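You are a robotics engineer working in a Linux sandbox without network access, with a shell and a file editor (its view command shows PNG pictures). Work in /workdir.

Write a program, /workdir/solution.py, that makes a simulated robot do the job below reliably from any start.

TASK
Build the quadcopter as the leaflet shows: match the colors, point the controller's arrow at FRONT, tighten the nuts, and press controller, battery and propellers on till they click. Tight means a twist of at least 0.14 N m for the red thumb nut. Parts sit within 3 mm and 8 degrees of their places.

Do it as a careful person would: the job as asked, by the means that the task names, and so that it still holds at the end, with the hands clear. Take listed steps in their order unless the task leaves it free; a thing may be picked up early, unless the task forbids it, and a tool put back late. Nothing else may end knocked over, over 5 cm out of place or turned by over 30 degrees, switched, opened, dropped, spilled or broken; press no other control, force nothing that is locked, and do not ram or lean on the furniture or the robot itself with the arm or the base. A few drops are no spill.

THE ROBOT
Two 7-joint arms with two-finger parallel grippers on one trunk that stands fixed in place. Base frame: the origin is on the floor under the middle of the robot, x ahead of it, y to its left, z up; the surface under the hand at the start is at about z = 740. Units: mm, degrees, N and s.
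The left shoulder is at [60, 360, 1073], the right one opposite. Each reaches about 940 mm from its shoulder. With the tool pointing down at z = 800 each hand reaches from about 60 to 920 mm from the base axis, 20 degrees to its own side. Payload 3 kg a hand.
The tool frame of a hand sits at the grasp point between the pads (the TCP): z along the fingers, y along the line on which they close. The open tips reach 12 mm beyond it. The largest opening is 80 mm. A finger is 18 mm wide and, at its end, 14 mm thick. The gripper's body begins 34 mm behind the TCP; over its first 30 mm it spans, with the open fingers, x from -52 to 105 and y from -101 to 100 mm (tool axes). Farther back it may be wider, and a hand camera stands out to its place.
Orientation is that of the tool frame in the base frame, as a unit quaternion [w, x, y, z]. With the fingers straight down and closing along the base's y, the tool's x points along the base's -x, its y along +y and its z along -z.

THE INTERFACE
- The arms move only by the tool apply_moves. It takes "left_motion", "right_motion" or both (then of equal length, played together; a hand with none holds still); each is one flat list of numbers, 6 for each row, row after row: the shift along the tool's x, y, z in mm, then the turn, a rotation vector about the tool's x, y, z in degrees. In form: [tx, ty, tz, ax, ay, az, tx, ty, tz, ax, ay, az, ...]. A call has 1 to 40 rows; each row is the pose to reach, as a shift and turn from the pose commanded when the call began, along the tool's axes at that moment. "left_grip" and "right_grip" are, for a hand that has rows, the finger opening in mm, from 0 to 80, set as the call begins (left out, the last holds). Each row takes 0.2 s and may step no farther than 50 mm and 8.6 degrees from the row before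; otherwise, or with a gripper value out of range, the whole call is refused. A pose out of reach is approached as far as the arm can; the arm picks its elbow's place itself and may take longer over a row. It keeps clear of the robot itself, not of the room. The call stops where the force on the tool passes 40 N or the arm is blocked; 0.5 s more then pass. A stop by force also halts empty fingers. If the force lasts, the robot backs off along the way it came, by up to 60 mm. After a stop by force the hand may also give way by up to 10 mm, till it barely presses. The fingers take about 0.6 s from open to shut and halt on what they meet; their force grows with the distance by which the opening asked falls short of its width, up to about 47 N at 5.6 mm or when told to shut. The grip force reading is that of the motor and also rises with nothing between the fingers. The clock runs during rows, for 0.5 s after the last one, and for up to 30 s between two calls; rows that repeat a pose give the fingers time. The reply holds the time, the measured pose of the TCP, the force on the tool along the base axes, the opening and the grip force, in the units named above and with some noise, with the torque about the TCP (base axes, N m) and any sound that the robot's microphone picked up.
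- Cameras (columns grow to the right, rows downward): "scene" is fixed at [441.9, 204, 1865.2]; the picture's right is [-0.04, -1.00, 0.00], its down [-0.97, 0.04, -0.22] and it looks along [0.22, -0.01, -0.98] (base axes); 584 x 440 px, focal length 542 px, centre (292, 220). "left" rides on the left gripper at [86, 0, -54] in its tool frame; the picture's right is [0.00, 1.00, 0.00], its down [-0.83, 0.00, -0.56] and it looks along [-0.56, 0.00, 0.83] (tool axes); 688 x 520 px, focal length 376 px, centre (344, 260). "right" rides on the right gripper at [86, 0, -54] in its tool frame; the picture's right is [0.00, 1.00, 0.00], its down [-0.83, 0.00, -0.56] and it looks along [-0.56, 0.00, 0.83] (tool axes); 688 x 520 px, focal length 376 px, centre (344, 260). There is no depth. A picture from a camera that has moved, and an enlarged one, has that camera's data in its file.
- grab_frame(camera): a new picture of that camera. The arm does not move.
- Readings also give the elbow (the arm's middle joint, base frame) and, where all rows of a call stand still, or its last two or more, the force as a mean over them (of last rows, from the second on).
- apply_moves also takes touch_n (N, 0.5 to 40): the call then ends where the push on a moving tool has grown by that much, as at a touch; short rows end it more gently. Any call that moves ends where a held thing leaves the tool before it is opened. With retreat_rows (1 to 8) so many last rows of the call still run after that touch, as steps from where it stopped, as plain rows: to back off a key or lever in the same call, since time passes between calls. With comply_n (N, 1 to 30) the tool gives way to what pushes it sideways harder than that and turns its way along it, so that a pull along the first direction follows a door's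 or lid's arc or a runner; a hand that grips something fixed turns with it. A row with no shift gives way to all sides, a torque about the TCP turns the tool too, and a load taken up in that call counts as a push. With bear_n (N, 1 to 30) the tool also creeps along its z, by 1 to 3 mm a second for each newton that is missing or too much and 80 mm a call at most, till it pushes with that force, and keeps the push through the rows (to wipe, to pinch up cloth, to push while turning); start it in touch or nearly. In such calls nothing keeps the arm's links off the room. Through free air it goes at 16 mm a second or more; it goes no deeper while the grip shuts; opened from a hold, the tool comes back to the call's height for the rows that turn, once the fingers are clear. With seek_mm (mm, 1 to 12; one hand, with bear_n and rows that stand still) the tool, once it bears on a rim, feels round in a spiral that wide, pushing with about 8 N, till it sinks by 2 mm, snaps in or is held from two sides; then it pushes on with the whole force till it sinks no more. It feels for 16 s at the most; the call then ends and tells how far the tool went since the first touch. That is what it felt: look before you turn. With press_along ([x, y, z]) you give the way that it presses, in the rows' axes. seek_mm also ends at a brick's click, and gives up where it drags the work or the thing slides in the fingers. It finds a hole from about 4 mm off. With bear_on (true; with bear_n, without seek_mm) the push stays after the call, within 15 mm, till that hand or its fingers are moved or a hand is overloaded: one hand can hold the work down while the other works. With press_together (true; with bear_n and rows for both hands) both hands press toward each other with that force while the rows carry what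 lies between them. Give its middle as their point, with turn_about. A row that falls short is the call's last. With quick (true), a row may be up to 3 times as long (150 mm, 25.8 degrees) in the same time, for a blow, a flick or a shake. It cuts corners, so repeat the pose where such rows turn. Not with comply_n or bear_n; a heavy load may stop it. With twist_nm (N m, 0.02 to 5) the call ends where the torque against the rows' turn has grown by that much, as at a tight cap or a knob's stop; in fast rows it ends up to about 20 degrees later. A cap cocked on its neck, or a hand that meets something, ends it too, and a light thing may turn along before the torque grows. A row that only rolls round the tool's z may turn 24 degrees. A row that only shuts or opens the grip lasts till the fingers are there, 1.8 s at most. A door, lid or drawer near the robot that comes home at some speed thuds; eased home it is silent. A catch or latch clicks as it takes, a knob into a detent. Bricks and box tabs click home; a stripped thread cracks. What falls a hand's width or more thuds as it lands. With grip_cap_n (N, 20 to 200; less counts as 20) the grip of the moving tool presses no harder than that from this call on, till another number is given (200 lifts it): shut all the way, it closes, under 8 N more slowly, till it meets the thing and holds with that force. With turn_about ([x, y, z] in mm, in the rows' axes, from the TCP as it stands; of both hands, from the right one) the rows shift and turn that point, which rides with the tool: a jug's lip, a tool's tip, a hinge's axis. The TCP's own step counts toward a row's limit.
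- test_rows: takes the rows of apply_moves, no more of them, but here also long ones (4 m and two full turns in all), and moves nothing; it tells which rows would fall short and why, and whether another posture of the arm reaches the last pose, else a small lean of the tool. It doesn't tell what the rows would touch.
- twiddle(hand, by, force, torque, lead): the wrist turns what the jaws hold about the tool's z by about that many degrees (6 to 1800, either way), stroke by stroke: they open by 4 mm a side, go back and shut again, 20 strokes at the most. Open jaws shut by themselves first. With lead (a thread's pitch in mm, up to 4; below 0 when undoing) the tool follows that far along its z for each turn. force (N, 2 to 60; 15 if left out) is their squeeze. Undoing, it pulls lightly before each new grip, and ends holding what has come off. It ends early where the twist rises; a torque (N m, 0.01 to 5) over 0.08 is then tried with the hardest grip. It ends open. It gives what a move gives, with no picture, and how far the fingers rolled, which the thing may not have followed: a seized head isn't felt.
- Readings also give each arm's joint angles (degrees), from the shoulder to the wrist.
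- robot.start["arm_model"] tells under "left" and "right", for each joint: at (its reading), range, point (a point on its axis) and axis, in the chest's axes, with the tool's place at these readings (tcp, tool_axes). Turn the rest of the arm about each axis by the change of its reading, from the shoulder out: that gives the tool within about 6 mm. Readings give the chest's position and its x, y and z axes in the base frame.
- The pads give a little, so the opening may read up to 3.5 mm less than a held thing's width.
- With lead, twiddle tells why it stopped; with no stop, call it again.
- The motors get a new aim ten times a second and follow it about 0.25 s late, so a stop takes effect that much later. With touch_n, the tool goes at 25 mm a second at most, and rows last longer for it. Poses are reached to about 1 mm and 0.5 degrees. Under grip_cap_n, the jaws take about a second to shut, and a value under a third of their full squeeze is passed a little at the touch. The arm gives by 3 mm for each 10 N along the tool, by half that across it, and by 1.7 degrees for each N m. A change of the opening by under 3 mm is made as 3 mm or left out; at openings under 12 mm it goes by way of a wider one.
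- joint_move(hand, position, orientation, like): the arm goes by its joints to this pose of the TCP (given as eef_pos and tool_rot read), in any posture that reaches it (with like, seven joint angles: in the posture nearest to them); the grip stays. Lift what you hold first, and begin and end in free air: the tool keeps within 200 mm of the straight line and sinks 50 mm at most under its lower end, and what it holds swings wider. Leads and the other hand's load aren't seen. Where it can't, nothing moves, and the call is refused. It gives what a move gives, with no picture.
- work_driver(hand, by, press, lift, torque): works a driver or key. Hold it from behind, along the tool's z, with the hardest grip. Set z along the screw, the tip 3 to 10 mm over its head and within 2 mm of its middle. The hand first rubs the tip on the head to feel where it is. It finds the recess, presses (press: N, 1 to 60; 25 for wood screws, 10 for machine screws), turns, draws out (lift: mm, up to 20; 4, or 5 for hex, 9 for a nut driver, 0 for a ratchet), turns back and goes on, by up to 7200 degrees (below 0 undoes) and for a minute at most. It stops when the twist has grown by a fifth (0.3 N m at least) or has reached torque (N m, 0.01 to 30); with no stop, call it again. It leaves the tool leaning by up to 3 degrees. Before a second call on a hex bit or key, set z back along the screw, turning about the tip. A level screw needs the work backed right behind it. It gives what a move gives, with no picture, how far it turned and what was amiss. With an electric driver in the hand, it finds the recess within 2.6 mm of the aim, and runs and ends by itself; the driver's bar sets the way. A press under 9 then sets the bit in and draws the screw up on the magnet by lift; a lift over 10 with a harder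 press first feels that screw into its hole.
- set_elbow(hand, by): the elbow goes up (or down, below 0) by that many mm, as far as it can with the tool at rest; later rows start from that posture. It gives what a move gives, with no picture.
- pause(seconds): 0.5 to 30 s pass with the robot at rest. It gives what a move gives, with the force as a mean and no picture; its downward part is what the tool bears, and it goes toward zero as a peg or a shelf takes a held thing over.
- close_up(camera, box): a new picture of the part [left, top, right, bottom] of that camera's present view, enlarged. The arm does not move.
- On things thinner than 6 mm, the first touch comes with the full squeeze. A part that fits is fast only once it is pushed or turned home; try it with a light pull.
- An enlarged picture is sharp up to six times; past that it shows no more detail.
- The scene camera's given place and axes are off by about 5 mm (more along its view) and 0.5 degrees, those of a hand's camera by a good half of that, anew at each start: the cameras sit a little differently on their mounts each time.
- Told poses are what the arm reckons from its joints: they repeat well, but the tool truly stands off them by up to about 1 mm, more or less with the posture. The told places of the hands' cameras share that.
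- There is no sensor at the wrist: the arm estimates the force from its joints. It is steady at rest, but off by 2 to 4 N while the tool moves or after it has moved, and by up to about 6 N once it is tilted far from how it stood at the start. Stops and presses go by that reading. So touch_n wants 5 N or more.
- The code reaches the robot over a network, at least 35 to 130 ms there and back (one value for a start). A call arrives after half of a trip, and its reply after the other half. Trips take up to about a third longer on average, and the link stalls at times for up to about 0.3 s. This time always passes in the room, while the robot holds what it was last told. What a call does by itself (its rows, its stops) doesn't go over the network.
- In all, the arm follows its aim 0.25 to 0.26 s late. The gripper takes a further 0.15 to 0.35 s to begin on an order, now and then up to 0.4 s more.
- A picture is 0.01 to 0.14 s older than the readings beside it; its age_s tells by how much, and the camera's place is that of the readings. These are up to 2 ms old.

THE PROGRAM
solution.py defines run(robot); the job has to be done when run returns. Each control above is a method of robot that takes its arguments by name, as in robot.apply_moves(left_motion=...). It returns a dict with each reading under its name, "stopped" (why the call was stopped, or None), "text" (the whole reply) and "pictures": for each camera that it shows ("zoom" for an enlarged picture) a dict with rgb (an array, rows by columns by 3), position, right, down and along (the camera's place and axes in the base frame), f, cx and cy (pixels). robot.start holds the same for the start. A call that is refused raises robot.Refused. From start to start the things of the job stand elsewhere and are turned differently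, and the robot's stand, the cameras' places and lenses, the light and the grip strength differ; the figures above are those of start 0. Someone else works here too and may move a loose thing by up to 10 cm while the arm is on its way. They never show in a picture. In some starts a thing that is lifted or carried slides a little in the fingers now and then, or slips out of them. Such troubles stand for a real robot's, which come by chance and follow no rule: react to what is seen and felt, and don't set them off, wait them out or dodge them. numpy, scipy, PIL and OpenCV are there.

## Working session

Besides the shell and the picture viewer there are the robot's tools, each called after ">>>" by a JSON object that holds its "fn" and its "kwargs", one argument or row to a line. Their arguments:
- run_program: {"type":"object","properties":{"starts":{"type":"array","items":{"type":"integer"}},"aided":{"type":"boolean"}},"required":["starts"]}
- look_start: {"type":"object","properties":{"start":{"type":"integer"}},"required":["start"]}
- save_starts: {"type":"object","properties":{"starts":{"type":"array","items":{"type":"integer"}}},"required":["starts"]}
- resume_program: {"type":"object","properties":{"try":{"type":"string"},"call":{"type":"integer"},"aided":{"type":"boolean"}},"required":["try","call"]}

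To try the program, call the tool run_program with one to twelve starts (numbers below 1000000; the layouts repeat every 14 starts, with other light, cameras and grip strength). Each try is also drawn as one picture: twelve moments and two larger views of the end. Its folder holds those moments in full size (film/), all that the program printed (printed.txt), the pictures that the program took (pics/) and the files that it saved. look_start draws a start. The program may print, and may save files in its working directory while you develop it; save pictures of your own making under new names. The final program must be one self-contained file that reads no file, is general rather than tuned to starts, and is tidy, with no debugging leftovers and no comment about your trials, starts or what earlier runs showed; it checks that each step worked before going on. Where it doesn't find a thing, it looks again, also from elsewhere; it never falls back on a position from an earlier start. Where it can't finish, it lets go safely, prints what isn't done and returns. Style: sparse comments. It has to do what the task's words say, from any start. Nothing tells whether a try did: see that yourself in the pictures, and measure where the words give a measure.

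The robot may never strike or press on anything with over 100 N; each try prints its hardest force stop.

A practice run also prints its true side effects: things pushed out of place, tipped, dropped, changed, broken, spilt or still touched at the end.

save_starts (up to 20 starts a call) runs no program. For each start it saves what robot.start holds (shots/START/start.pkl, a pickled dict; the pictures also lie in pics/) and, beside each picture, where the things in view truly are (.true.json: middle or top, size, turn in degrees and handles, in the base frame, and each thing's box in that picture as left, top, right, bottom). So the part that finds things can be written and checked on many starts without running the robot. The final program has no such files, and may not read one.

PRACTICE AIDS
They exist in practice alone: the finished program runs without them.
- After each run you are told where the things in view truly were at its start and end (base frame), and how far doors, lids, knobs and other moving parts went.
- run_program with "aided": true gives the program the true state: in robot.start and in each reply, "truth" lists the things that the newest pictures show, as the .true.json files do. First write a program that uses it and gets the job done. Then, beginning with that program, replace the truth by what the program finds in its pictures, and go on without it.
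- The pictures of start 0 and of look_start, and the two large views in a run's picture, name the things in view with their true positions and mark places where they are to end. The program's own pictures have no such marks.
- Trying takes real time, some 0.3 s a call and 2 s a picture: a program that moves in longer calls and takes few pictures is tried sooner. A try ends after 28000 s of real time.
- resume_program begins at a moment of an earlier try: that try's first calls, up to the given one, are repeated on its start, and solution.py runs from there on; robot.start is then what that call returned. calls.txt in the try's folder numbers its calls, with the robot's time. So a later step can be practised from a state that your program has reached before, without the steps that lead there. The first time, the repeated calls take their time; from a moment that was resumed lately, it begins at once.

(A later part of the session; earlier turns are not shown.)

```bash
cd /workdir && cat src/i_job.py
```

```text
HOVER = 55.0
THREAD = 2130  # degrees that a nut runs freely
IN_HAND = [2, 0.4, 1.5, 0.5, 2, 0.5]
PUSH_FITS = [CONTROLLER, BATTERY, *PROPELLERS.values()]
# Heights over its seat at which a part enters its guide, and up to which it may rest there before it is made fast.
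HEIGHTS = {**dict.fromkeys(ARMS.values(), (41, 0)), CONTROLLER: (7, 2.6), SPACER: (33, 0), DECK: (13, 0), NUT: (10, 6),
           BATTERY: (7.5, 4), **dict.fromkeys(PROPELLERS.values(), (9, 2))}


class Seat:
    """Where a kind of part belongs on the part in another seat."""

    def __init__(self, kind, under, offset, part=None):
        self.kind, self.under, self.offset, self.part = kind, under, offset, part
        self.done, self.turned = False, 0

    @property
    def T(self):
        return self.under.part.T @ self.offset

    def nearest(self, T):
        """The part's pose in the seat that is turned least from T."""
        if self.kind.period < 90:
            return self.T @ flat(yaw=heading((inverse(self.T) @ T)[:, 0]))
        return min(HANDLING[self.kind].alike(self.T), key=lambda S: angle(S, T))

    def offset_of(self, part):
        """How far the part's middle is from where it belongs."""
        return part.middle - apply(self.nearest(part.T), part.shape.middle)


def leaflet(plate):
    """The seats, step by step."""
    base = Seat(PLATE, None, None, plate)
    colours = [plate.shape.patches[a // 90 % 2] for a in CORNERS]
    arms = [Seat(ARMS[c], base, arm_seat(a)) for a, c in zip(CORNERS, colours)]
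    return [arms, [Seat(CONTROLLER, base, flat(z=32))], [Seat(SPACER, base, flat(*around(POST, a), 32)) for a in CORNERS],
            [Seat(DECK, base, flat(z=52))], [Seat(NUT, base, flat(*around(POST, a), 55)) for a in CORNERS],
            [Seat(BATTERY, base, flat(z=56.5))], [Seat(PROPELLERS[c], arm, flat(z=50)) for arm, c in zip(arms, colours)]]


class Job(Bench):
    def __init__(self, robot):
        super().__init__(robot)
        self.steps, self.shunned, self.stale, self.plate_moves, self.detours = [], [], True, 0, 0

    def hover(self, plan):
        grasp = plan.start @ plan.grip
        plan.hand.plan = plan
        self.make_room(plan.hand, grasp[:3, 3])
        plan.way = way_out(grasp, plan.width, plan.part, self.relief(plan.part))
        self.travel(plan.hand, shifted(grasp, HOVER * plan.way), 80, [grasp])

    def grasp(self, plan):
        hand, grasp = plan.hand, plan.part.T @ plan.grip
        hand.move(shifted(grasp, (HOVER - 10) * plan.way), grip=plan.width + 2 * SLACK, step=8)
        if hand.feel(grasp, -plan.way, 2.5) > 2.5:
            raise Trouble(f"the fingers met something on their way to the {plan.part.kind.name}")
        hand.grip(0)
        note('  grip', hand.width, plan.width, untwist(inverse(grasp) @ hand.T).round(1))
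        if not -4.5 < hand.width - plan.width < 2 + 3 * (plan.part in self.built):
            raise Trouble(f"the {plan.part.kind.name} is not in the fingers as it should be")

    def relocate(self, part, views):
        """Finds a loose part again in near views, also if it has been moved."""
        if refine(part, views, self.near(part), self.table) < SURE[part.kind is SPACER]:
            known = [body for body in self.frame + self.loose if body is not part]
            for body in Finder(views, self.table, known).find(part.kind, 1):
                if body.quality > part.quality + 0.1:
                    part.T, part.shape, part.quality, part.examined = body.T, body.shape, body.quality, False
        if part.kind is CONTROLLER:
            part.T = best_turn(part, views, self.near(part), self.table).T
        show('pick', views, [part], self.near(part))
        if part.quality < LIKELY[part.kind is SPACER] - 0.05:
            raise Trouble(f"the {part.kind.name} is not where it was")

    def pick(self, plan, seats=()):
        """Takes the part up, unless it lies otherwise than the plan has it; from one of the seats it is drawn straight."""
        hand, part = plan.hand, plan.part
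        self.hover(plan)
        part.T = plan.start
        self.relocate(part, [hand.look()])
        if part.kind.period < 90:
            part.T = part.T @ flat(yaw=heading((inverse(part.T) @ plan.start)[:, 0]))
        note('  pick', part.kind.name, round(part.quality, 2), untwist(inverse(plan.start) @ part.T).round(1))
        if distance(part.T @ plan.grip, plan.start @ plan.grip) > 5 or angle(part.T, plan.start) > 8:
            return False
        self.grasp(plan)
        slip = untwist(inverse(hand.T) @ part.T @ plan.grip) * [1, 0, 1, 0, 1, 0]  # the pads square the rest
        hand.load, hand.hold = part, twist(slip) @ inverse(plan.grip)
        lift = 22 * rising(hand.T)
        for seat in seats:
            if seat.kind is part.kind and np.hypot(*seat.offset_of(part)[:2]) < 4 and angle(seat.nearest(part.T), part.T) < 15:
                hand.move(shifted(seat.nearest(part.T), (seat.offset_of(part)[2] + 4) * Z) @ inverse(hand.hold), step=8)
                lift = (HEIGHTS[part.kind][0] + 9) * Z
        hand.move(shifted(hand.T, lift), step=8)
        if not self.holds(hand):
            raise Trouble(f"the {part.kind.name} has shifted in the fingers")
        return True

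    def holds(self, hand):
        """Looks how the load sits in the fingers; whether that is much as it should."""
        part, views = hand.load, [hand.look()]
        quality = settle(part, views, hand.T @ pose(6 * Z), IN_HAND, self.near(part))
        note('  holds', round(quality, 2), untwist(inverse(hand.hold) @ inverse(hand.T) @ part.T).round(1))
        show('holds', views, [part], self.near(part))
        if quality > 0.4:
            hand.hold = inverse(hand.T) @ part.T
        part.T = hand.T @ hand.hold
        return quality > 0.25

    def release(self, hand, part=None):
        part, hand.load = hand.load or part, None
        way = way_out(hand.T, round(hand.width), part, self.relief(part)) if part else rising(hand.T)
        hand.grip(hand.width + 2 * SLACK + 1)
        hand.back_off(HOVER * way)

    def put(self, hand, goal):
        """Sets the held part down."""
        part = hand.load
        self.make_room(hand, goal[:3, 3])
        self.bring(hand, goal, 22)
        if self.holds(hand):
            hand.move(shifted(goal, 14 * Z) @ inverse(hand.hold), step=10)
        tool = goal @ inverse(hand.hold)
        left = hand.feel(shifted(tool, -Z), -Z, 3, 5)
        note('  put', round(left, 1), hand.force, round(tilt(goal)))
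        self.release(hand)
        part.quality, part.examined = 0.0, False

    def pair(self, hand, seat):
        """Views of a seat from the working hand and from the watching one."""
        return [hand.look(), hand.other.look(0.6 * seat.T[:3, 3] + 0.4 * self.plate.T[:3, 3] + 35 * Z, 160)]

    def sight(self, hand, views):
        """Finds the frame, and how the part sits in the fingers."""
        part, before = hand.load, hand.hold
        if self.register(views, part, hand.T @ pose(6 * Z), IN_HAND) < 0.35:
            raise Trouble(f"the {part.kind.name} has shifted in the fingers")
        hand.hold = inverse(hand.T) @ part.T
        note('  hold', untwist(inverse(before) @ hand.hold).round(1))

    def insert(self, hand, seat):
        part, (entry, rest) = hand.load, HEIGHTS[seat.kind]

        def aim(height):
            return shifted(seat.nearest(part.T), height * Z) @ inverse(hand.hold)

        if (hand.T - self.plate.T)[1, 3] * hand.side < -90:  # out of the way of the hand that is to watch
            self.bring(hand, hand.plan.goal, entry + 22)
        self.watch(hand.other)
        self.bring(hand, hand.plan.goal, entry + 22)
        self.sight(hand, [hand.look()])
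        for attempt in range(7):
            self.travel(hand, aim(entry + 9))
            self.sight(hand, self.pair(hand, seat))
            if distance(aim(entry + 9), hand.T) > 3.5 or angle(aim(0), hand.T) > 2.5:
                continue
            hand.heard = ""
            for height in (5.5, 2):
                hand.move(aim(entry + height))
            if hand.feel(aim(max(entry - 4, rest - 2.5)), -Z, 1.5, 6) < 3 and entry - 4 > rest:
                hand.feel(aim(rest - 2.5), -Z, 4)
            note('  in', untwist(inverse(seat.nearest(part.T)) @ part.T).round(2), hand.force)
            if seat.offset_of(part)[2] > rest + 1.6 and attempt > 1:
                hand.press(10, seek_mm=2.5)
                note('  seek', untwist(inverse(seat.nearest(part.T)) @ part.T).round(2), hand.force)
            if seat.offset_of(part)[2] < rest + 1.6:
                return
            hand.back_off((entry + 9 - seat.offset_of(part)[2]) * Z)
        raise Trouble(f"the {part.kind.name} does not go in")

    def click(self, hand, seat):
        """Presses the held part home; if the grip won't do, with the fingertips."""
        part = hand.load
        for force in (15, 30):
            if not hand.clicked:
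                hand.press(force)
                note('  press', force, seat.offset_of(part).round(2), hand.force, hand.heard)
        if not hand.clicked:
            hand.shove()
            note('  shove held', seat.offset_of(part).round(2), hand.force, hand.heard)
        self.release(hand)
        for _ in range(2):
            if not hand.clicked:
                self.register([hand.look()])
                top = pose(seat.T[:3, 3] + (part.shape.corners[:, 2].max() + 12) * Z, hand.T[:3, :3])
                hand.move(shifted(top, 20 * Z), grip=0, step=8)
                hand.feel(top, -Z, 5)
                hand.shove()
                note('  shove', (hand.T - top)[:3, 3].round(1), hand.force, hand.heard)
                hand.back_off(HOVER * Z)
                hand.grip(60)

    def mount(self, hand, seat):
        part, rest = hand.load, HEIGHTS[seat.kind][1] * (seat.kind is NUT)
        self.insert(hand, seat)
        if part.kind in PUSH_FITS:
            self.click(hand, seat)
        else:
            self.release(hand)
        part.T = shifted(seat.nearest(part.T), rest * Z)
        quality = self.register(self.pair(hand, seat), part, pose(part.middle), [1, 1, 1.5, 1, 1, 1.5])
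        off, turned = np.linalg.norm(seat.offset_of(part) - rest * Z), angle(seat.nearest(part.T), part.T)
        note('  check', round(quality, 2), seat.offset_of(part).round(1), round(turned, 1))
        seen = quality > 0.35 and off < 2.5 and turned < 6
        if not (hand.clicked if part.kind in PUSH_FITS else seen):
            raise Trouble(f"the {part.kind.name} is not seated")
        self.loose.remove(part)
        self.built.append(part)
        part.T = shifted(seat.nearest(part.T), rest * Z)
        seat.part, seat.done = part, part.kind is not NUT

    def is_clear(self, seat, part):
        """Whether no other loose part lies where this one is to go."""
        return self.relief(part, *self.frame).gaps(seat.T[None], seat.kind.shape.cloud, 2)[0][0] > -1.5

    def choose(self, parts, seats):
        """The best plan for one of the parts: straight to a seat, by way of stops, or with no room to spare."""
        plans = []
        for staged, bold, enough in [(False, False, 4), (True, self.detours > 4, 20), (True, True, 0)]:
            for part in parts:
                goals = [seat.T for seat in seats if seat.kind is part.kind and self.is_clear(seat, part)]
                if goals:
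                    here, there = self.relief(part, bold=bold), self.relief(part)
                    plans.append(plan_carry(part, goals, self.hands, here, there, self.shunned, staged))
            if any(plan.cost < enough for plan in plans):
                break
        return min((plan for plan in plans if np.isfinite(plan.cost)), key=lambda plan: plan.cost, default=None)

    def clearing(self, parts, seats):
        """A plan to take away a loose part that lies close to these parts or seats."""
        ghosts = [Body(seat.kind.shape, seat.T) for seat in self.steps[0] + seats]
        wanted = np.concatenate([body.cloud[::9] for body in parts + ghosts[4:]])
        gaps = {body: np.linalg.norm(wanted[:, None] - body.cloud[::9], axis=2).min() for body in self.loose if body not in parts}
        for body, bold in itertools.product(sorted(gaps, key=gaps.get), (False, True)):
            if gaps[body] < 30:
                here, there = self.relief(body, bold=bold), self.relief(extra=ghosts)
                plan = plan_carry(body, [], self.hands, here, there, self.shunned)
                if np.isfinite(plan.cost):
                    return plan

    def carry(self, seats):
        """Brings one part to an empty seat, or to where it can be taken better."""
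        parts = [part for part in self.loose if any(seat.kind is part.kind for seat in seats)]
        if not parts:
            raise Trouble(f"no {seats[0].kind.name} was found")
        unsure = [part for part in parts if not part.examined]
        doubtful = [part for part in unsure if part.quality < SURE[part.kind is SPACER] or tilt(part.T) > 60]
        plan = None if doubtful else self.choose(parts, seats)
        if unsure and not plan:
            part = (doubtful + unsure)[0]
            return self.examine(part.kind, part.middle, part)
        plan = plan or self.clearing(parts, seats)
        if not plan:
            raise Trouble(f"no way was found to take the {parts[0].kind.name}")
        note('plan', plan.part.kind.name, plan.hand.name, round(plan.cost, 1), plan.final, plan.part.middle.round(), round(tilt(plan.start)), plan.width, 'tilts', round(180 - tilt(plan.start @ plan.grip)), round(180 - tilt(plan.goal @ plan.grip)))
        if not self.pick(plan, seats):
            return
        if plan.final:
            self.mount(plan.hand, min(seats, key=lambda seat: distance(seat.T, plan.goal)))
            self.detours = 0
        else:
            self.put(plan.hand, plan.goal)
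            self.detours += 1
            self.shunned += [plan] * (self.detours > 3)

    def move_plate(self):
        """Takes the plate to a better place to build, if there is one."""
        arms = [body for body in self.loose if body.kind in ARMS.values()]
        places, cost = building_sites(self.plate, self.hands, self.relief(self.plate), self.relief(self.plate, *arms))
        note('site', cost[0].round(1), cost.min().round(1), places[cost.argmin()][:2, 3])
        if cost[0] <= cost.min() + 0.5 + 3 * self.plate_moves or self.plate_moves > 2:
            return False
        goals = [places[cost.argmin()] @ flat(yaw=a) for a in range(0, 360, 90)]
        relief = self.relief(self.plate)
        plan = plan_carry(self.plate, goals, self.hands, relief, relief, self.shunned, False)
        if np.isfinite(plan.cost) and self.pick(plan):
            self.put(plan.hand, plan.goal)
            self.plate_moves += 1
        return np.isfinite(plan.cost)

    def screw(self, hand, seat):
        """Runs a nut down in long strokes, then turns it in short ones till it resists so much that the pads slip."""
        start, stroke = spinning(hand, seat.T)
        self.travel(hand, shifted(start, HOVER * Z), 80, [start @ flat(yaw=a) for a in np.linspace(0, stroke, 6)])
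        nut = seat.part
        if self.register([hand.look()], nut, nut.T, [0.3, 0.3, 2.5, 1, 1, 0]) < 0.3:
            self.built.remove(nut)
            seat.part, seat.turned = None, 0
            raise Trouble("a nut is not on its post")
        start = pose(seat.T[:3, 3] + 23 * Z, start[:3, :3])
        idle = hand.twist()
        hand.move(shifted(start, 30 * Z), grip=32)
        if hand.feel(start, -Z, 2.5) > 2.5:
            raise Trouble("the fingers met something on their way to a nut")
        resisted = 0
        for _ in range(26):
            ahead = min(stroke, THREAD - seat.turned)
            seat.turned += max(ahead, 0)
            if ahead > 0:
                hand.roll(start, ahead, 0, 11.9)
            else:
                hand.grip(0)
                ahead, resisted = 64, (resisted + 1) * (hand.twist() - idle > 0.09)
            note('  turn', seat.turned, stroke, round(idle, 2), resisted, hand.width, hand.force, hand.other.force)
            if hand.width < 10:
                raise Trouble("a nut is not in the fingers as it should be")
            nut.T = shifted(seat.nearest(nut.T), max(THREAD - seat.turned, 0) / 360 * Z)
            if resisted > 1:
                seat.done = True
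                return self.release(hand)
            hand.roll(start @ flat(yaw=ahead), -ahead, 32, 23.9)
            start = shifted(start, self.drift(hand, nut))
        raise Trouble("a nut has not come tight")

    def drift(self, hand, nut):
        """Looks how far the frame has given way under the fingers, going by a nut between them."""
        before, views = nut.T, [hand.look()]
        quality = settle(nut, views, nut.T, [1.5, 1.5, 0.3, 0.1, 0.1, 0], self.near(nut))
        way, nut.T = (nut.T - before)[:3, 3] * [1, 1, 0], before
        note('  drift', round(quality, 2), way.round(1), (way @ hand.T[:3, :3]).round(1))
        show('drift', views, [nut], self.near(nut))
        way *= quality > 0.4 and np.linalg.norm(way) > 1.5
        for body in self.frame:
            body.T = shifted(body.T, way)
        return way

    def tighten(self, seats):
        """Tightens nuts while the other hand holds the frame by a motor."""
        arms = [seat.part for seat in self.steps[0]]
        plan, free = plan_brace([seat.T for seat in seats], arms, self.hands, [self.relief(arm) for arm in arms])
        if plan is None:
            raise Trouble("no way was found to hold the frame")
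        note('brace', plan.hand.name, round(plan.cost, 1), free, (plan.start @ plan.grip)[:3, 2:].T.round(2))
        self.park(plan.hand.other)
        self.hover(plan)
        self.register([plan.hand.look()])
        self.grasp(plan)
        self.bracing = plan.hand
        for seat in itertools.compress(seats, free):
            self.screw(plan.hand.other, seat)
            note('CHECK', self)
        self.park(plan.hand.other)
        self.bracing = None
        self.release(plan.hand, plan.part)

    def advance(self):
        """Does the next thing that the leaflet asks for."""
        if self.stale:
            self.survey()
            self.stale = False
        elif self.plate is None:
            raise Trouble("the belly plate was not found")
        elif not self.built and not self.plate.examined:
            self.examine(PLATE, self.plate.middle, self.plate)
        elif self.built or not self.move_plate():
            self.steps = self.steps if self.built else leaflet(self.plate)
            seats = next(seats for seats in self.steps if not all(seat.done for seat in seats))
            empty = [seat for seat in seats if seat.part is None]
            if empty:
                self.carry(empty)
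            else:
                self.tighten([seat for seat in seats if not seat.done])

    def refuge(self, hand):
        """Where to set the load down: where it came from or, if it hangs askew, on an open place."""
        start = hand.plan.start
        if not self.holds(hand):
            P = apply(start, hand.load.shape.corners)
            for spot in self.relief().spots(7):
                goal = shifted(start, spot - np.r_[P[:, :2].mean(0), P[:, 2].min()])
                if hand.margin(goal @ inverse(hand.hold)) > 0 and spot[1] * hand.side > -100:
                    return goal
        return start

    def let_go(self):
        """Sets down what the hands hold and lifts them clear."""
        for hand in sorted(self.hands, key=lambda hand: hand is self.bracing):
            try:
                hand.rest()
                if hand.load and hand.width < hand.plan.width - 5:
                    hand.load = None
                if hand.load:
                    self.put(hand, self.refuge(hand))
            except Trouble as trouble:
                print("Trouble:", trouble)
            with contextlib.suppress(Trouble):
                if hand.load:
                    hand.feel(shifted(hand.T, -min(hand.T[2, 3] - self.table.z, 170) * Z), -Z, 0)
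                if hand.load or hand.T[2, 3] < 900:
                    self.release(hand)
            hand.load = None
        self.bracing = None

    def undone(self):
        if not self.steps:
            return ["everything"]
        return [seat.kind.name for seats in self.steps for seat in seats if not seat.done]

    def build(self):
        troubles = 0
        for _ in range(150):
            left = self.undone()
            if not left or troubles > 6:
                break
            try:
                self.advance()
            except Trouble as trouble:
                print("Trouble:", trouble)
                note('TROUBLE', trouble)
                self.shunned += [hand.plan for hand in self.hands if hand.plan]
                self.let_go()
                self.stale, troubles = True, troubles + 1
            troubles *= len(self.undone()) == len(left)
            for hand in self.hands:
                hand.plan = None
            note('CHECK', self)


def run(robot):
    job = Job(robot)
    try:
        job.build()
    finally:
        job.let_go()
        for hand in job.hands:
            with contextlib.suppress(Trouble):
                job.park(hand)
        print("Not done: " + ", ".join(job.undone()) if job.undone() else "The quadcopter is built.")
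```

```bash
cd /workdir && cat src/f_robot.py
```

```text
DOWN = np.diag([-1.0, 1, -1])


class Trouble(Exception):
    pass


class Refusal(Trouble):
    pass


def across(v, axis):
    return unit(v - (v * axis).sum(-1, keepdims=True) * axis)


def between(a, b):
    return np.degrees(np.arccos(np.clip((a * b).sum(-1), -1, 1)))


def rising(T):
    """The steepest way up along which a tool's pads slide without touching what is between them."""
    return across(Z, T[:3, 1])


def leaning(R):
    """Splits a tool's orientation into the lean of its fingers, as a rotation vector, and a yaw."""
    lean = unit(np.cross(-Z, R[:, 2])) * np.radians(between(-Z, R[:, 2]))
    return lean, heading(Rotation.from_rotvec(-lean).apply(-R[:, 0]))


def sweep(A, B, long_way=False, step=45.0):
    """Poses from A to B, each within a row's limits of the one before."""
    (lean0, yaw0), (lean1, yaw1) = leaning(A[:3, :3]), leaning(B[:3, :3])
    spin = wrap(yaw1 - yaw0)
    spin -= 360 * np.sign(spin) * long_way
    n = int(max(distance(A, B) / step, (abs(spin) + np.degrees(np.linalg.norm(lean1 - lean0))) / (step / 5.7))) + 1
    s = np.arange(1, n + 1)[:, None] / n
    T = np.tile(np.eye(4), (n, 1, 1))
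    T[:, :3, 3] = A[:3, 3] + s * (B[:3, 3] - A[:3, 3])
    T[:, :3, :3] = (Rotation.from_rotvec(lean0 + s * (lean1 - lean0))
                    * Rotation.from_rotvec(np.radians(yaw0 + s * spin) * Z)).as_matrix() @ DOWN
    return T


class Hand:
    def __init__(self, name, robot):
        start = robot.start
        self.name, self.robot, self.side = name, robot, 1 if name == "left" else -1
        self.shoulder = np.add(start["chest position"], start["arm_model"][name]["point"][0])
        self.lens = start["pictures"][name]
        self.mount, self.tint = NOMINAL_MOUNT, np.ones(3)
        self.other, self.load, self.hold, self.plan, self.heard = None, None, None, None, ""
        self.reply = start
        self.read(start)

    def read(self, reply):
        w, *xyz = reply[self.name + "_tool_rot"]
        self.T = pose(reply[self.name + "_eef_pos"], Rotation.from_quat([*xyz, w]).as_matrix())
        self.width, self.force = reply[self.name + "_width"], np.array(reply[self.name + "_force"])
        self.elbow, self.joints = np.array(reply[self.name + "_elbow"]), reply[self.name + "_joint angles"]
        if self.load:
            self.load.T = self.T @ self.hold

    def call(self, control, **arguments):
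        try:
            self.reply = getattr(self.robot, control)(**arguments)
        except self.robot.Refused as refusal:
            raise Refusal(f"{control} was refused: {refusal}") from refusal
        self.read(self.reply)
        self.other.read(self.reply)
        self.heard += str(self.reply.get("heard", ""))
        note('SAID', self.reply)
        if self.load and "left the tool" in (self.reply["stopped"] or ""):
            lost, self.load = self.load, None
            raise Trouble(f"the {lost.kind.name} slipped out of the fingers")
        return self.reply

    @property
    def clicked(self):
        return "snap" in self.heard or "click" in self.heard

    def margin(self, T):
        """How far tool poses lie within the arm's reach with the elbow up, in mm or degrees; below 0 is outside."""
        z, flange = T[..., :3, 2], T[..., :3, 3] - 207 * T[..., :3, 2] - self.shoulder
        out = across(flange - 300 * Z, z)
        for _ in range(4):
            wrist = flange - 88 * out
            span = np.linalg.norm(wrist, axis=-1, keepdims=True)
            line = wrist / span
            below = across(-Z, line)
            dip = np.arccos(np.clip((span ** 2 + 392.8 ** 2 - 326.6 ** 2) / (2 * span * 392.8), -1, 1)) + np.radians(12.1)
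            forearm = line * np.cos(dip) + below * np.sin(dip)
            out = across(forearm, z)
        roll = between(unit(np.cross(forearm, z)), np.cross(line, below))
        x = T[..., :3, 0]
        spin = self.side * np.degrees(np.arctan2((np.cross(out, x) * z).sum(-1), -(out * x).sum(-1)))
        return np.min([703 - span[..., 0], span[..., 0] - 260, between(forearm, z) - 12, 125 - roll,
                       152 - np.abs(wrap(spin + 45))], axis=0)

    def rows(self, poses):
        rows = np.array([np.zeros(6)] + [untwist(inverse(self.T) @ T) for T in poses])
        for before, row in zip(rows, rows[1:]):
            if np.linalg.norm(row[3:] - before[3:]) > 180:
                row[3:] -= 360 * unit(row[3:])
        return {self.name + "_motion": rows[1:].ravel().tolist()}

    def play(self, poses, grip=None, **options):
        if grip is not None:
            options[self.name + "_grip"] = float(np.clip(grip, 0, 80))
        return self.call("apply_moves", **self.rows(poses), **options)["stopped"]

    def follow(self, poses, grip=None):
        """Moves through free air."""
        poses = list(poses)
        while poses:
            n = next((i for i, T in enumerate(poses[:39]) if angle(self.T, T) > 170), min(len(poses), 39))
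            goal = poses[n - 1]
            stopped = self.play(poses[:n] + [goal], grip)
            if distance(self.T, goal) > 1.5 or angle(self.T, goal) > 0.7:
                self.rest()
            if not stopped and 3 < distance(self.T, goal) < 15:  # a long way magnifies small errors in the aim
                stopped = self.play([goal] * 2)
            if stopped or distance(self.T, goal) > 4 or angle(self.T, goal) > 2.5:
                raise Trouble(f"the {self.name} hand was stopped: {stopped or 'it fell short'}")
            poses, grip = poses[n:], None

    def move(self, goal, grip=None, step=45.0):
        self.follow(sweep(self.T, goal, step=step), grip)

    def reaches(self, poses):
        """Whether the arm gets through these poses from its present posture."""
        text = self.robot.test_rows(**self.rows(poses[::-1 - len(poses) // 40][::-1]))["text"]
        note('TEST', text)
        return "fall short" not in text

    def raise_elbow(self):
        """Brings the elbow back up if it has swung aside, where it would stay."""
        flange = self.T[:3, 3] - 207 * self.T[:3, 2]
        elbow = self.elbow - self.shoulder
        if abs(elbow @ unit(np.cross(Z, flange - self.shoulder))) > 55 and elbow[2] < 305:
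            self.call("set_elbow", hand=self.name, by=250)

    def unwind(self, goal):
        """Lifts the tool high and brings the arm by its joints into an easy posture that faces the goal."""
        self.play(sweep(self.T, shifted(self.T, max(1020 - self.T[2, 3], 0) * Z), step=25))
        if abs(self.joints[0]) > 75:  # the shoulder turns back only while the upper arm stands upright
            P = self.shoulder + 540 * across(self.T[:3, 3] - self.shoulder, Z) - 50 * Z
            self.play(sweep(self.T, pose(P, turn(Z, leaning(self.T[:3, :3])[1]) @ DOWN)))
            self.call("set_elbow", hand=self.name, by=250)
        for share in (0.7, 0):
            base = share * -self.side * heading(goal[:3, 3] - self.shoulder)
            wrist = np.clip(wrap(base + self.side * leaning(goal[:3, :3])[1] + 45), -120, 120) - 45
            P = self.shoulder + 560 * turn(Z, -self.side * base) @ X - 50 * Z
            x, y, z, w = Rotation.from_matrix(turn(Z, self.side * (wrist - base)) @ DOWN).as_quat().tolist()
            with contextlib.suppress(Refusal):
                self.call("joint_move", hand=self.name, position=P.tolist(), orientation=[w, x, y, z],
                          like=[float(base), 5, 0, 120, 0, 55, float(wrist)])
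                note('   unwind', self.reply[self.name + '_joint angles'], self.T[:3, 3])
                break

    def feel(self, goal, way, enough, force=7.0, gently=8.0):
        """Goes along that way to the goal, or till the tool touches something twice; gives the length that is left."""
        left = (goal - self.T)[:3, 3] @ way
        for _ in range(5):
            marks = np.r_[np.arange(0, np.clip(left - 1, 1, gently), 1.6), np.arange(gently, left - 2, 5)][::-1]
            stopped = self.play([shifted(goal, -s * way) for s in marks], touch_n=force)
            before, left = left, (goal - self.T)[:3, 3] @ way
            if not stopped or left < enough or left > before - 0.7:
                break
        return left

    def back_off(self, way):
        """Draws back from a touch, after which the arm's aim may lie deeper than the tool."""
        goal = shifted(self.T, way)
        self.play(sweep(self.T, goal, step=12))
        if distance(self.T, goal) > 0.3 * np.linalg.norm(way):
            self.move(goal, step=12)

    def press(self, force, **options):
        """Pushes straight down."""
        self.play([self.T] * 8, bear_n=force, press_along=(-self.T[2, :3]).tolist(), **options)

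    def shove(self):
        """Pushes straight down till the robot's own force limit ends it."""
        self.play([shifted(self.T, -s * Z) for s in np.arange(2.5, 30, 2.5)])

    def roll(self, start, degrees, grip, step):
        """Sets the fingers, then rolls about the tool's z from the start."""
        steps = np.linspace(0, degrees, int(abs(degrees) / step) + 2)
        stopped = self.play([self.T] + [start @ flat(yaw=a) for a in steps], grip)
        if stopped:
            raise Trouble(f"the {self.name} hand was stopped: {stopped}")

    def twist(self, steps=8):
        """The mean torque against short rolls of 8 degrees."""
        readings = []
        for _ in range(steps):
            self.play([self.T @ flat(yaw=8)])
            readings.append(-self.T[:3, 2] @ self.reply[self.name + "_wrist_torque"])
        note('   twist', np.round(readings, 2))
        return np.mean(readings[1:])

    def grip(self, width):
        self.play([self.T], width)

    def rest(self, seconds=0.5):
        self.call("pause", seconds=seconds)

    def look(self, target=None, span=0):
        """A view from the hand's camera; with a target, enlarged to about span mm from top to bottom."""
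        size, share = np.array(self.lens["rgb"].shape[1::-1]), 1.0
        if target is not None:
            c = apply(inverse(self.T @ self.mount), target)
            share = max(span * self.lens["f"] / c[2] / size[1], 1 / 6)
        if share > 0.85:
            return self.view(self.robot.grab_frame(camera=self.name)["pictures"][self.name])
        half = size * share / 2
        middle = np.clip(c[:2] / c[2] * self.lens["f"] + [self.lens["cx"], self.lens["cy"]], half, size - half)
        return self.enlarge(np.r_[middle - half, middle + half])

    def enlarge(self, box):
        return self.view(self.robot.close_up(camera=self.name, box=[int(v) for v in box])["pictures"]["zoom"])

    def view(self, picture, taken=None):
        """Makes a view of a picture that was taken here, or with the same poses as another view."""
        tool = taken.tool if taken else self.T
        blockers = taken.blockers if taken else [(gripper_shape(round(hand.width)), hand.T) for hand in (self, self.other)]
        view = View(picture, tool @ self.mount, self.tint, blockers)
        view.hand, view.tool, view.picture = self, tool, picture
        return view

    def viewpoints(self, eye, target):
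        """Tool poses that put the camera at eye, looking at target, for all turns about the line of sight."""
        along = unit(np.subtract(target, eye))
        right = across(Y + 0.01 * X + 0.02 * Z, along)
        R = np.c_[right, np.cross(along, right), along]
        return np.array([pose(eye, R @ turn(Z, a)) @ inverse(self.mount) for a in range(0, 360, 15)])
```

```bash
cd /workdir && cat src/g_plan.py
```

```text
SLACK = 5.0


class Relief:
    """The height of the table and of all that stands on it, widened by several margins.

    A bold relief leaves nothing to spare, and takes the things of unknown height to be low.
    """

    def __init__(self, table, bodies, bold=False):
        self.table, self.bold = table, bold
        ground = np.kron(table.z + (table.heights - table.z) / (1 + 2 * bold), np.ones((2, 2))).astype(np.float32)
        self.last = np.subtract(ground.shape, 1)
        drawn = np.zeros_like(ground)
        solids = [apply(body.T, corners) for body in bodies + table.boards for corners in body.shape.points]
        for P in sorted(solids, key=lambda P: P[:, 2].max()):
            cv2.fillConvexPoly(drawn, cv2.convexHull(self.cell(P)[:, ::-1].copy()), P[:, 2].max())
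        disc = functools.partial(cv2.getStructuringElement, cv2.MORPH_ELLIPSE)
        self.maps = {mm: cv2.dilate(np.maximum(ground, drawn) - 1.2 * bold, disc((2 * int(mm / 1.5 - bold) + 1,) * 2))
                     for mm in (2, 5, 9)}

    def cell(self, P):
        return np.clip((P[..., :2] - Table.ORIGIN) * (2 / Table.CELL) + 0.5, 0, self.last).astype(np.int32)

    def gaps(self, poses, points, *margins):
        """For each margin and pose, the least height of the points over the relief."""
        found = []
        for some in np.array_split(poses, len(poses) // 100 + 1):
            P = points @ some[:, :3, :3].transpose(0, 2, 1) + some[:, None, :3, 3]
            i = self.cell(P) @ np.int32([self.last[1] + 1, 1])
            found.append([(P[..., 2] - self.maps[margin].ravel()[i]).min(1) for margin in margins])
        return np.hstack(found)

    def bears(self, shape, T):
        """Whether a part can rest there, on one level and apart from other things."""
        P = apply(T, shape.cloud[::3])
        low = P[P[:, 2] < P[:, 2].min() + 4]
        level = np.abs(self.table.floor(low, -5) - P[:, 2].min()).max() < 3 and self.table.depth(low).min() > 12
        return level and self.gaps(T[None], shape.cloud[::3], 9)[0][0] > -1.5

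    def spots(self, count):
        """Free, level places within easy reach."""
        P = np.dstack([self.table.xy, self.maps[2][::2, ::2]])
        free = (np.abs(P[..., 2] - self.table.floor(P, -3)) < 1.5) & (self.table.inset > 0)
        room = ndimage.distance_transform_edt(free) * Table.CELL
        far = np.hypot(P[..., 0] - 60, np.abs(P[..., 1]) - 360)
        merit = np.minimum(room, 80) - 0.4 * np.maximum(far - 690, 0) - 100 * (room < 22)
        for _ in range(count):
            best = P[np.unravel_index(merit.argmax(), merit.shape)]
            merit[np.linalg.norm(P - best, axis=2) < 75] = -np.inf
            yield best


def box_points(boxes, step):
    found = []
    for box in boxes:
        ends = np.reshape(box, (3, 2))
        P = grid(*(np.linspace(a, b, int(np.ceil((b - a) / step)) + 1) for a, b in ends))
        found.append(P[(P[..., None] == ends).any((1, 2))])
    return np.concatenate(found)


def jaw_boxes(width, slack=SLACK):
    """The space that the fingers sweep as they close on that width."""
    shut, wide = gripper_boxes(width)[:6], gripper_boxes(width + 2 * slack)[:6]
    return np.where(np.arange(6) % 2, np.maximum(shut, wide), np.minimum(shut, wide))


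@functools.lru_cache(maxsize=None)
def jaw_points(width):
    return box_points(jaw_boxes(width), 7)


PALM_POINTS = np.r_[box_points(gripper_boxes(0)[6:-1], 17), box_points([gripper_boxes(0)[-1], (-60, 60, -60, 60, -290, -170)], 40)]


def way_out(T, width, part, relief):
    """The direction along which the open fingers get away from a part with the most room."""
    boxes = gripper_boxes(width + 2 * SLACK)

    def room(way):
        poses = np.array([shifted(T, s * way) for s in range(4, 50, 5)])
        P = np.concatenate([apply(inverse(S), part.cloud[::2]) for S in poses])[:, None]
        own = np.maximum(boxes[:, ::2] - P, P - boxes[:, 1::2]).max(2).min()
        return min(own, relief.gaps(poses, np.r_[jaw_points(width), PALM_POINTS], 2)[0].min(), 3)
    return max((unit(s * rising(T) - (1 - s) * T[:3, 2]) for s in (1, 0.5, 0)), key=room)


class Handling:
    """The ways to hold a kind of part, as tool poses in its frame, and to set it down.

    A pinch is a point, the closing axis, the width, the point's best depth between the pads, a cost and whether it
    serves for mounting. Stands are attitudes in which the part rests; from a lean about x or y it falls into the first.
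    """

    def __init__(self, kind, pinches, stands=((0, 0),), leans=(), twins=(np.eye(4),)):
        self.kind, self.pinches, self.leans, self.twins = kind, pinches, leans, np.array(twins)
        self.stands = [turn(Y, pitch) @ turn(X, roll) for roll, pitch in stands]

    def grips(self):
        """Poses, widths, costs, whether they serve for mounting, and whether the part sits well within the pads."""
        found = []
        for point, axis, width, best, cost, final in self.pinches:
            boxes = np.r_[jaw_boxes(width + 1), gripper_boxes(width)[6:] + [-3, 3] * 3] + [-0.7, 0.7, 0, 0, 0, 0.7]
            first = across(0.001 * Y - Z, axis)
            depths = {best - 3, best, min(best + 3, 10), 11} if best < 11 else {best}
            asides = (0, -5.5, 5.5) if self.kind.period < 360 and width < 22 else (0,)
            for y, a, depth, aside in itertools.product((axis, -axis), np.arange(0, 360, 7.5), depths, asides):
                z = turn(axis, a) @ first
                G = pose(point, np.c_[np.cross(y, z), y, z]) @ pose((aside, 0, -depth))
                P = apply(inverse(G), self.kind.shape.cloud)[:, None]
                if not ((P > boxes[:, ::2]) & (P < boxes[:, 1::2])).all(2).any():
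                    effort = cost + 0.15 * abs(depth - best) + 0.5 * max(depth - 9, 0) + 0.3 * abs(aside)
                    found.append((G, width, effort, final, depth < 12 and not aside))
        return [np.array(column) for column in zip(*found)]

    def rate(self, poses, hands, relief, usable, mounting=False, least=0.9):
        """The cost of holding the part, for each hand, grip and pose; the fingers keep the least gap to the relief."""
        G, width, _, final, _ = self.grips
        poses = np.array(poses)
        down, level = -poses[:, 2, :3] @ G[:, :3, 2].T, np.abs(poses[:, 2, :3] @ G[:, :3, 1].T)
        p, g = np.nonzero((down > (0.8 if mounting else 0.2)) & (level < 0.4) & usable & (final | (not mounting)))
        T = poses[p] @ G[g]
        reach = np.array([np.minimum(hand.margin(T), hand.margin(T + 50 * np.outer(np.r_[Z, 0], [0, 0, 0, 1])))
                          for hand in hands])
        cost = np.where(reach > -6, 0.06 * np.maximum(15 - reach, 0) + np.maximum(-reach, 0), np.inf)
        cost += np.maximum(-40 - np.outer([hand.side for hand in hands], T[:, 1, 3]), 0) / 150
        cost += (between(T[:, :3, 2], -Z) / (14 if mounting else 45)) ** 2
        cost += 1.2 * mounting * (self.kind in ARMS.values()) * (G[g, 0, 0] > 0)  # the motor would block the camera
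        for w in set(width):
            i = np.flatnonzero((width[g] == w) & np.isfinite(cost).any(0))
            tight, loose = relief.gaps(T[i], jaw_points(w), 2, 5)
            cost[:, i] += np.where(tight < least, np.inf, 0.5 * np.maximum(2 - tight, 0) + 0.8 * (loose < 0.9) + (tight < 0.9))
            i = i[tight >= least]
            tight, loose = relief.gaps(T[i], PALM_POINTS, 5, 9)
            cost[:, i] += np.where(tight < 1.2 + 2 * least, np.inf, 0.1 * np.clip(12 - loose, 0, 12))
        table = np.full((len(hands), len(G), len(poses)), np.inf)
        table[:, g, p] = cost
        return table

    def alike(self, T):
        return list(T @ self.twins)

    def stops(self, hands, relief, usable):
        """Ways to rest the part on the way: poses, the best of them to put it in, that cost, and that of taking it again."""
        shape = self.kind.shape

        def resting(R, spot, above):
            return pose(np.r_[(spot - R @ shape.middle)[:2], spot[2] + above - (shape.corners @ R[2]).min()], R)

        for spot, (k, stand), yaw in itertools.product(relief.spots(7), enumerate(self.stands), range(0, 360, 30)):
            R = turn(Z, yaw) @ stand
            spun = len(self.twins) > 4 and k == 0
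            if (yaw == 0 or not spun) and relief.bears(shape, resting(R, spot, 0)):
                ways = [(T, float(k > 0)) for T in self.alike(resting(R, spot, 0))]
                ways += [(resting(R @ S[:3, :3] @ turn(sign * axis, lean), spot, 1), 0.9 + lean / 50)
                         for axis, lean in self.leans * (k == 0) for S in self.twins if S[2, 2] > 0 for sign in (1, -1)]
                poses, risk = zip(*ways)
                cost = self.rate(poses, hands, relief, usable)
                yield poses, (cost + risk).argmin(2), (cost + risk).min(2), cost[..., :len(self.twins)].min(2)


SPINS = [flat(yaw=a) for a in range(0, 360, 15)]
HALVES = [np.eye(4), flat(yaw=180)]
ARM_PINCHES = ([((x, 0, 28), Y, 17.8, 4, cost, x > -50) for x, cost in [(-42, 0), (-30, 0.4), (-58, 0.6), (-78, 1.5)]]
               + [((x, 0, 28), Z, 7.8, 6, cost, False) for x, cost in [(-30, 0.2), (-45, 0.5), (-65, 1.2), (-88, 2.5)]]
               + [((0, 0, 43), turn(Z, a) @ X, 27.6, 5, 0.3, False) for a in range(0, 180, 30)]
               + [((0, 0, 46), X, 27.6, 5, 0.9, False)]
               + [((0, 0, 8), turn(Z, a) @ X, 11.7, 7, 1, False) for a in range(0, 180, 30)])
PROPELLER_PINCHES = [((0, 0, 8), Y, 13.7, 7, 0, True), ((0, 0, 16.2), X, 13.7, 7, 1, False),
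                     ((0, 0, 8.5), Z, 16.8, 7, 1, False), ((0, 0, 8.5), Z, 16.8, 14, 1, False)]
CONTROLLER_PINCHES = ([((0, 0, z), axis, 39.4, 7, cost, not cost) for z, cost in [(7.5, 0), (3, 1)] for axis in (X, Y)]
                      + [((0, 0, 6), Z, 11.8, 3, 0, False)])
HANDLING = {handling.kind: handling for handling in [
    Handling(PLATE, [((0, 0, 29), axis, 15.8, 9, 0, True) for axis in (X, Y)]),
    *(Handling(kind, ARM_PINCHES, [(0, -14.4), (97, -4), (-97, -4)]) for kind in ARMS.values()),
    Handling(CONTROLLER, CONTROLLER_PINCHES, [(0, 0), (90, 0), (0, 90), (102, 0)], [(X, 25), (Y, 25)]),
    Handling(SPACER, [((0, 0, 15), Y, 12.9, 7, 0, True), ((0, 0, 10), Y, 12.9, 7, 0.4, True),
                      ((0, 0, 10), Z, 19.6, 7, 1, False), ((0, 0, 10), Z, 19.6, 14, 1, False)],
             [(0, 0), (90, 0)], [(Y, 9)], SPINS + [S @ pose((0, 0, 19.9), turn(X, 180)) for S in SPINS]),
    Handling(DECK, [((0, 0, 8), Y, 40.6, 9, 0, True)], twins=HALVES),
    Handling(NUT, [((0, 0, 15), Y, 21.5, 8, 0, True), ((0, 0, 11.5), Y, 21.5, 8, 2, False), ((0, 0, 10), Z, 19.8, 5, 1, False)],
             [(0, 0), (90, 0), (112, 0)], [(Y, 15)], SPINS),
    Handling(BATTERY, [((0, 0, 17), Y, 33.6, 6, 0, True), ((0, 0, 11.5), X, 69.5, 6, 1, False),
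                       ((0, 0, 11.5), Z, 22.9, 3, 0, False)], [(0, 0), (90, 0)], [(X, 25), (Y, 25)], HALVES),
    *(Handling(kind, PROPELLER_PINCHES, [(0, 0), (90, 0)], [(X, 15), (X, 30), (Y, 20), (Y, 65)], HALVES)
      for kind in PROPELLERS.values())]}


class Plan:
    """One carry: the hand takes the part, lying at start, by the grip and brings it to goal."""

    def __init__(self, part, start, hand, grip, width, goal, final, cost):
        self.part, self.start, self.hand, self.grip, self.width = part, start, hand, grip, width
        self.goal, self.final, self.cost, self.way = goal, final, cost, Z


def plan_carry(part, seats, hands, here, there, shunned=(), staged=True):
    """The first carry of the best way to bring a part to one of the seats or, with none, out of the way.

    The reliefs for taking it and for setting it down leave the part out.
    """
    handling = HANDLING[part.kind]
    G, width, effort, _, firm = handling.grips
    spins = heading(part.T[2, :3]) + np.arange(0, 1 + 10 * here.bold, 5) if part.kind.period < 90 else (0,)
    starts = np.array([T for a in spins for T in handling.alike(part.T @ flat(yaw=a))])
    take = handling.rate(starts, hands, here, firm | here.bold, least=0) + 4 * here.bold
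    for tried in shunned:
        if tried.part.kind is part.kind and distance(tried.start, part.T) < 15:
            apart = np.linalg.norm((starts @ G[:, None] - tried.start @ tried.grip)[..., :3, :] * [20, 20, 20, 1], axis=(2, 3))
            take[hands.index(tried.hand)] += 2.0 * (apart < 14)
    usable = firm | np.isfinite(take).any((0, 2))
    goals = [T for S in seats or [part.T] for T in handling.alike(S) if T[2, 2] > 0 or not seats]
    mount = handling.rate(goals, hands, there, usable & bool(seats), True)
    direct = mount.min(2)
    onward = direct if seats else np.zeros_like(direct)
    stops = list(handling.stops(hands, there, usable)) if staged and np.isfinite(take).any() else []
    for _ in range((3 if seats else 1) * bool(stops)):
        via = np.array([put + (again + effort + onward).min() + 3 for *_, put, again in stops])
        onward = via.min(0) if not seats else np.minimum(direct, via.min(0))
    onward = onward if stops else direct
    total = take + (effort + onward)[..., None]
    h, g, k = np.unravel_index(total.argmin(), total.shape)
    final, goal = onward[h, g] == direct[h, g], goals[mount[h, g].argmin()]
    if not final:
        poses, best, *_ = stops[via[:, h, g].argmin()]
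        goal = poses[best[h, g]]
    return Plan(part, starts[k], hands[h], G[g], width[g], goal, final, total[h, g, k])


def building_sites(plate, hands, relief, bare):
    """Poses for the plate with their costs: room for the arms all round, in reach of both hands.

    The relief holds all the other parts; bare leaves out the arms, which will be gone.
    """
    table, sites = relief.table, []
    arms = np.concatenate([apply(arm_seat(a), ARMS[BLUE].shape.corners[::3]) for a in CORNERS])
    motors = np.array([arm_seat(a)[:3, 3] for a in CORNERS])
    places = [plate.T] + [flat(x, y, table.z, a) for x, y, a in grid(np.arange(600, 800, 10), np.arange(-160, 161, 16), range(0, 90, 15))]
    places = np.array(places)
    feet = motors @ places[:, :3, :3].transpose(0, 2, 1) + places[:, None, :3, 3]
    far = np.array([np.linalg.norm((feet - hand.shoulder)[..., :2], axis=2) for hand in hands])
    cost = ((np.maximum(far - 770, 0) / 60) ** 2).sum((0, 2)) + (np.maximum(far.min(0) - 790, 0) / 10).sum(1)
    cost += np.maximum(30 - table.depth(feet).min(1), 0) / 8
    clear = np.minimum(bare.gaps(places, arms, 9)[0], relief.gaps(places, plate.shape.cloud[::9], 9)[0]) > -2
    roomy = bare.gaps(places, arms * [1.15, 1.15, 1], 9)[0] > -2
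    cost += 1.0 * ~roomy + 0.7 * (relief.gaps(places, arms, 9)[0] < -2) + np.where(clear & (table.depth(feet).min(1) > 14), 0, np.inf)
    return places, cost


def arm_seat(corner):
    return flat(*around(MOTOR, corner), 0, corner)


def spinning(hand, seat):
    """The pose over a nut's seat from which the hand can roll farthest, and how far."""
    poses = np.array([pose(seat[:3, 3] + 23 * Z, turn(Z, -a) @ DOWN) for a in range(0, 360, 6)])
    free = np.tile(hand.margin(poses) > 2, 2)
    runs = [np.append(free[i:i + 48], False).argmin() for i in range(len(poses))]
    return poses[np.argmax(runs)], 6 * (max(runs) - 1)


def plan_brace(seats, arms, hands, reliefs):
    """A grip on a motor that leaves the other hand free to spin over nuts, and which of the seats these are."""
    best = np.inf, None, None
    ranges = [np.array([spinning(hand.other, seat)[1] for seat in seats]) for hand in hands]
    for arm, relief in zip(arms, reliefs):
        handling = HANDLING[arm.kind]
        G, width, effort, *_ = handling.grips
        cost = handling.rate([arm.T], hands, relief, width > 25)[..., 0] + effort
        for h, g in np.argwhere(np.isfinite(cost)):
            P = apply(arm.T @ G[g], PALM_POINTS) - np.array(seats)[:, None, :3, 3]
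            room = (np.linalg.norm(P[..., :2], axis=2) - np.where(P[..., 2] > 45, 107, 60)).min(1)
            free = (room > 12) & (ranges[h] > 120)
            if free.any():
                crossing = max(-hands[h].side * (P[free, :, 1].mean() - 60 * hands[h].side), 0) / 40
                total = cost[h, g] + crossing + max(45 - room[free].min(), 0) / 8 - 1.5 * free.sum() - ranges[h][free].min() / 100
                best = min(best, (total, Plan(arm, arm.T, hands[h], G[g], width[g], arm.T, False, total), free), key=lambda b: b[0])
    return best[1:]
```

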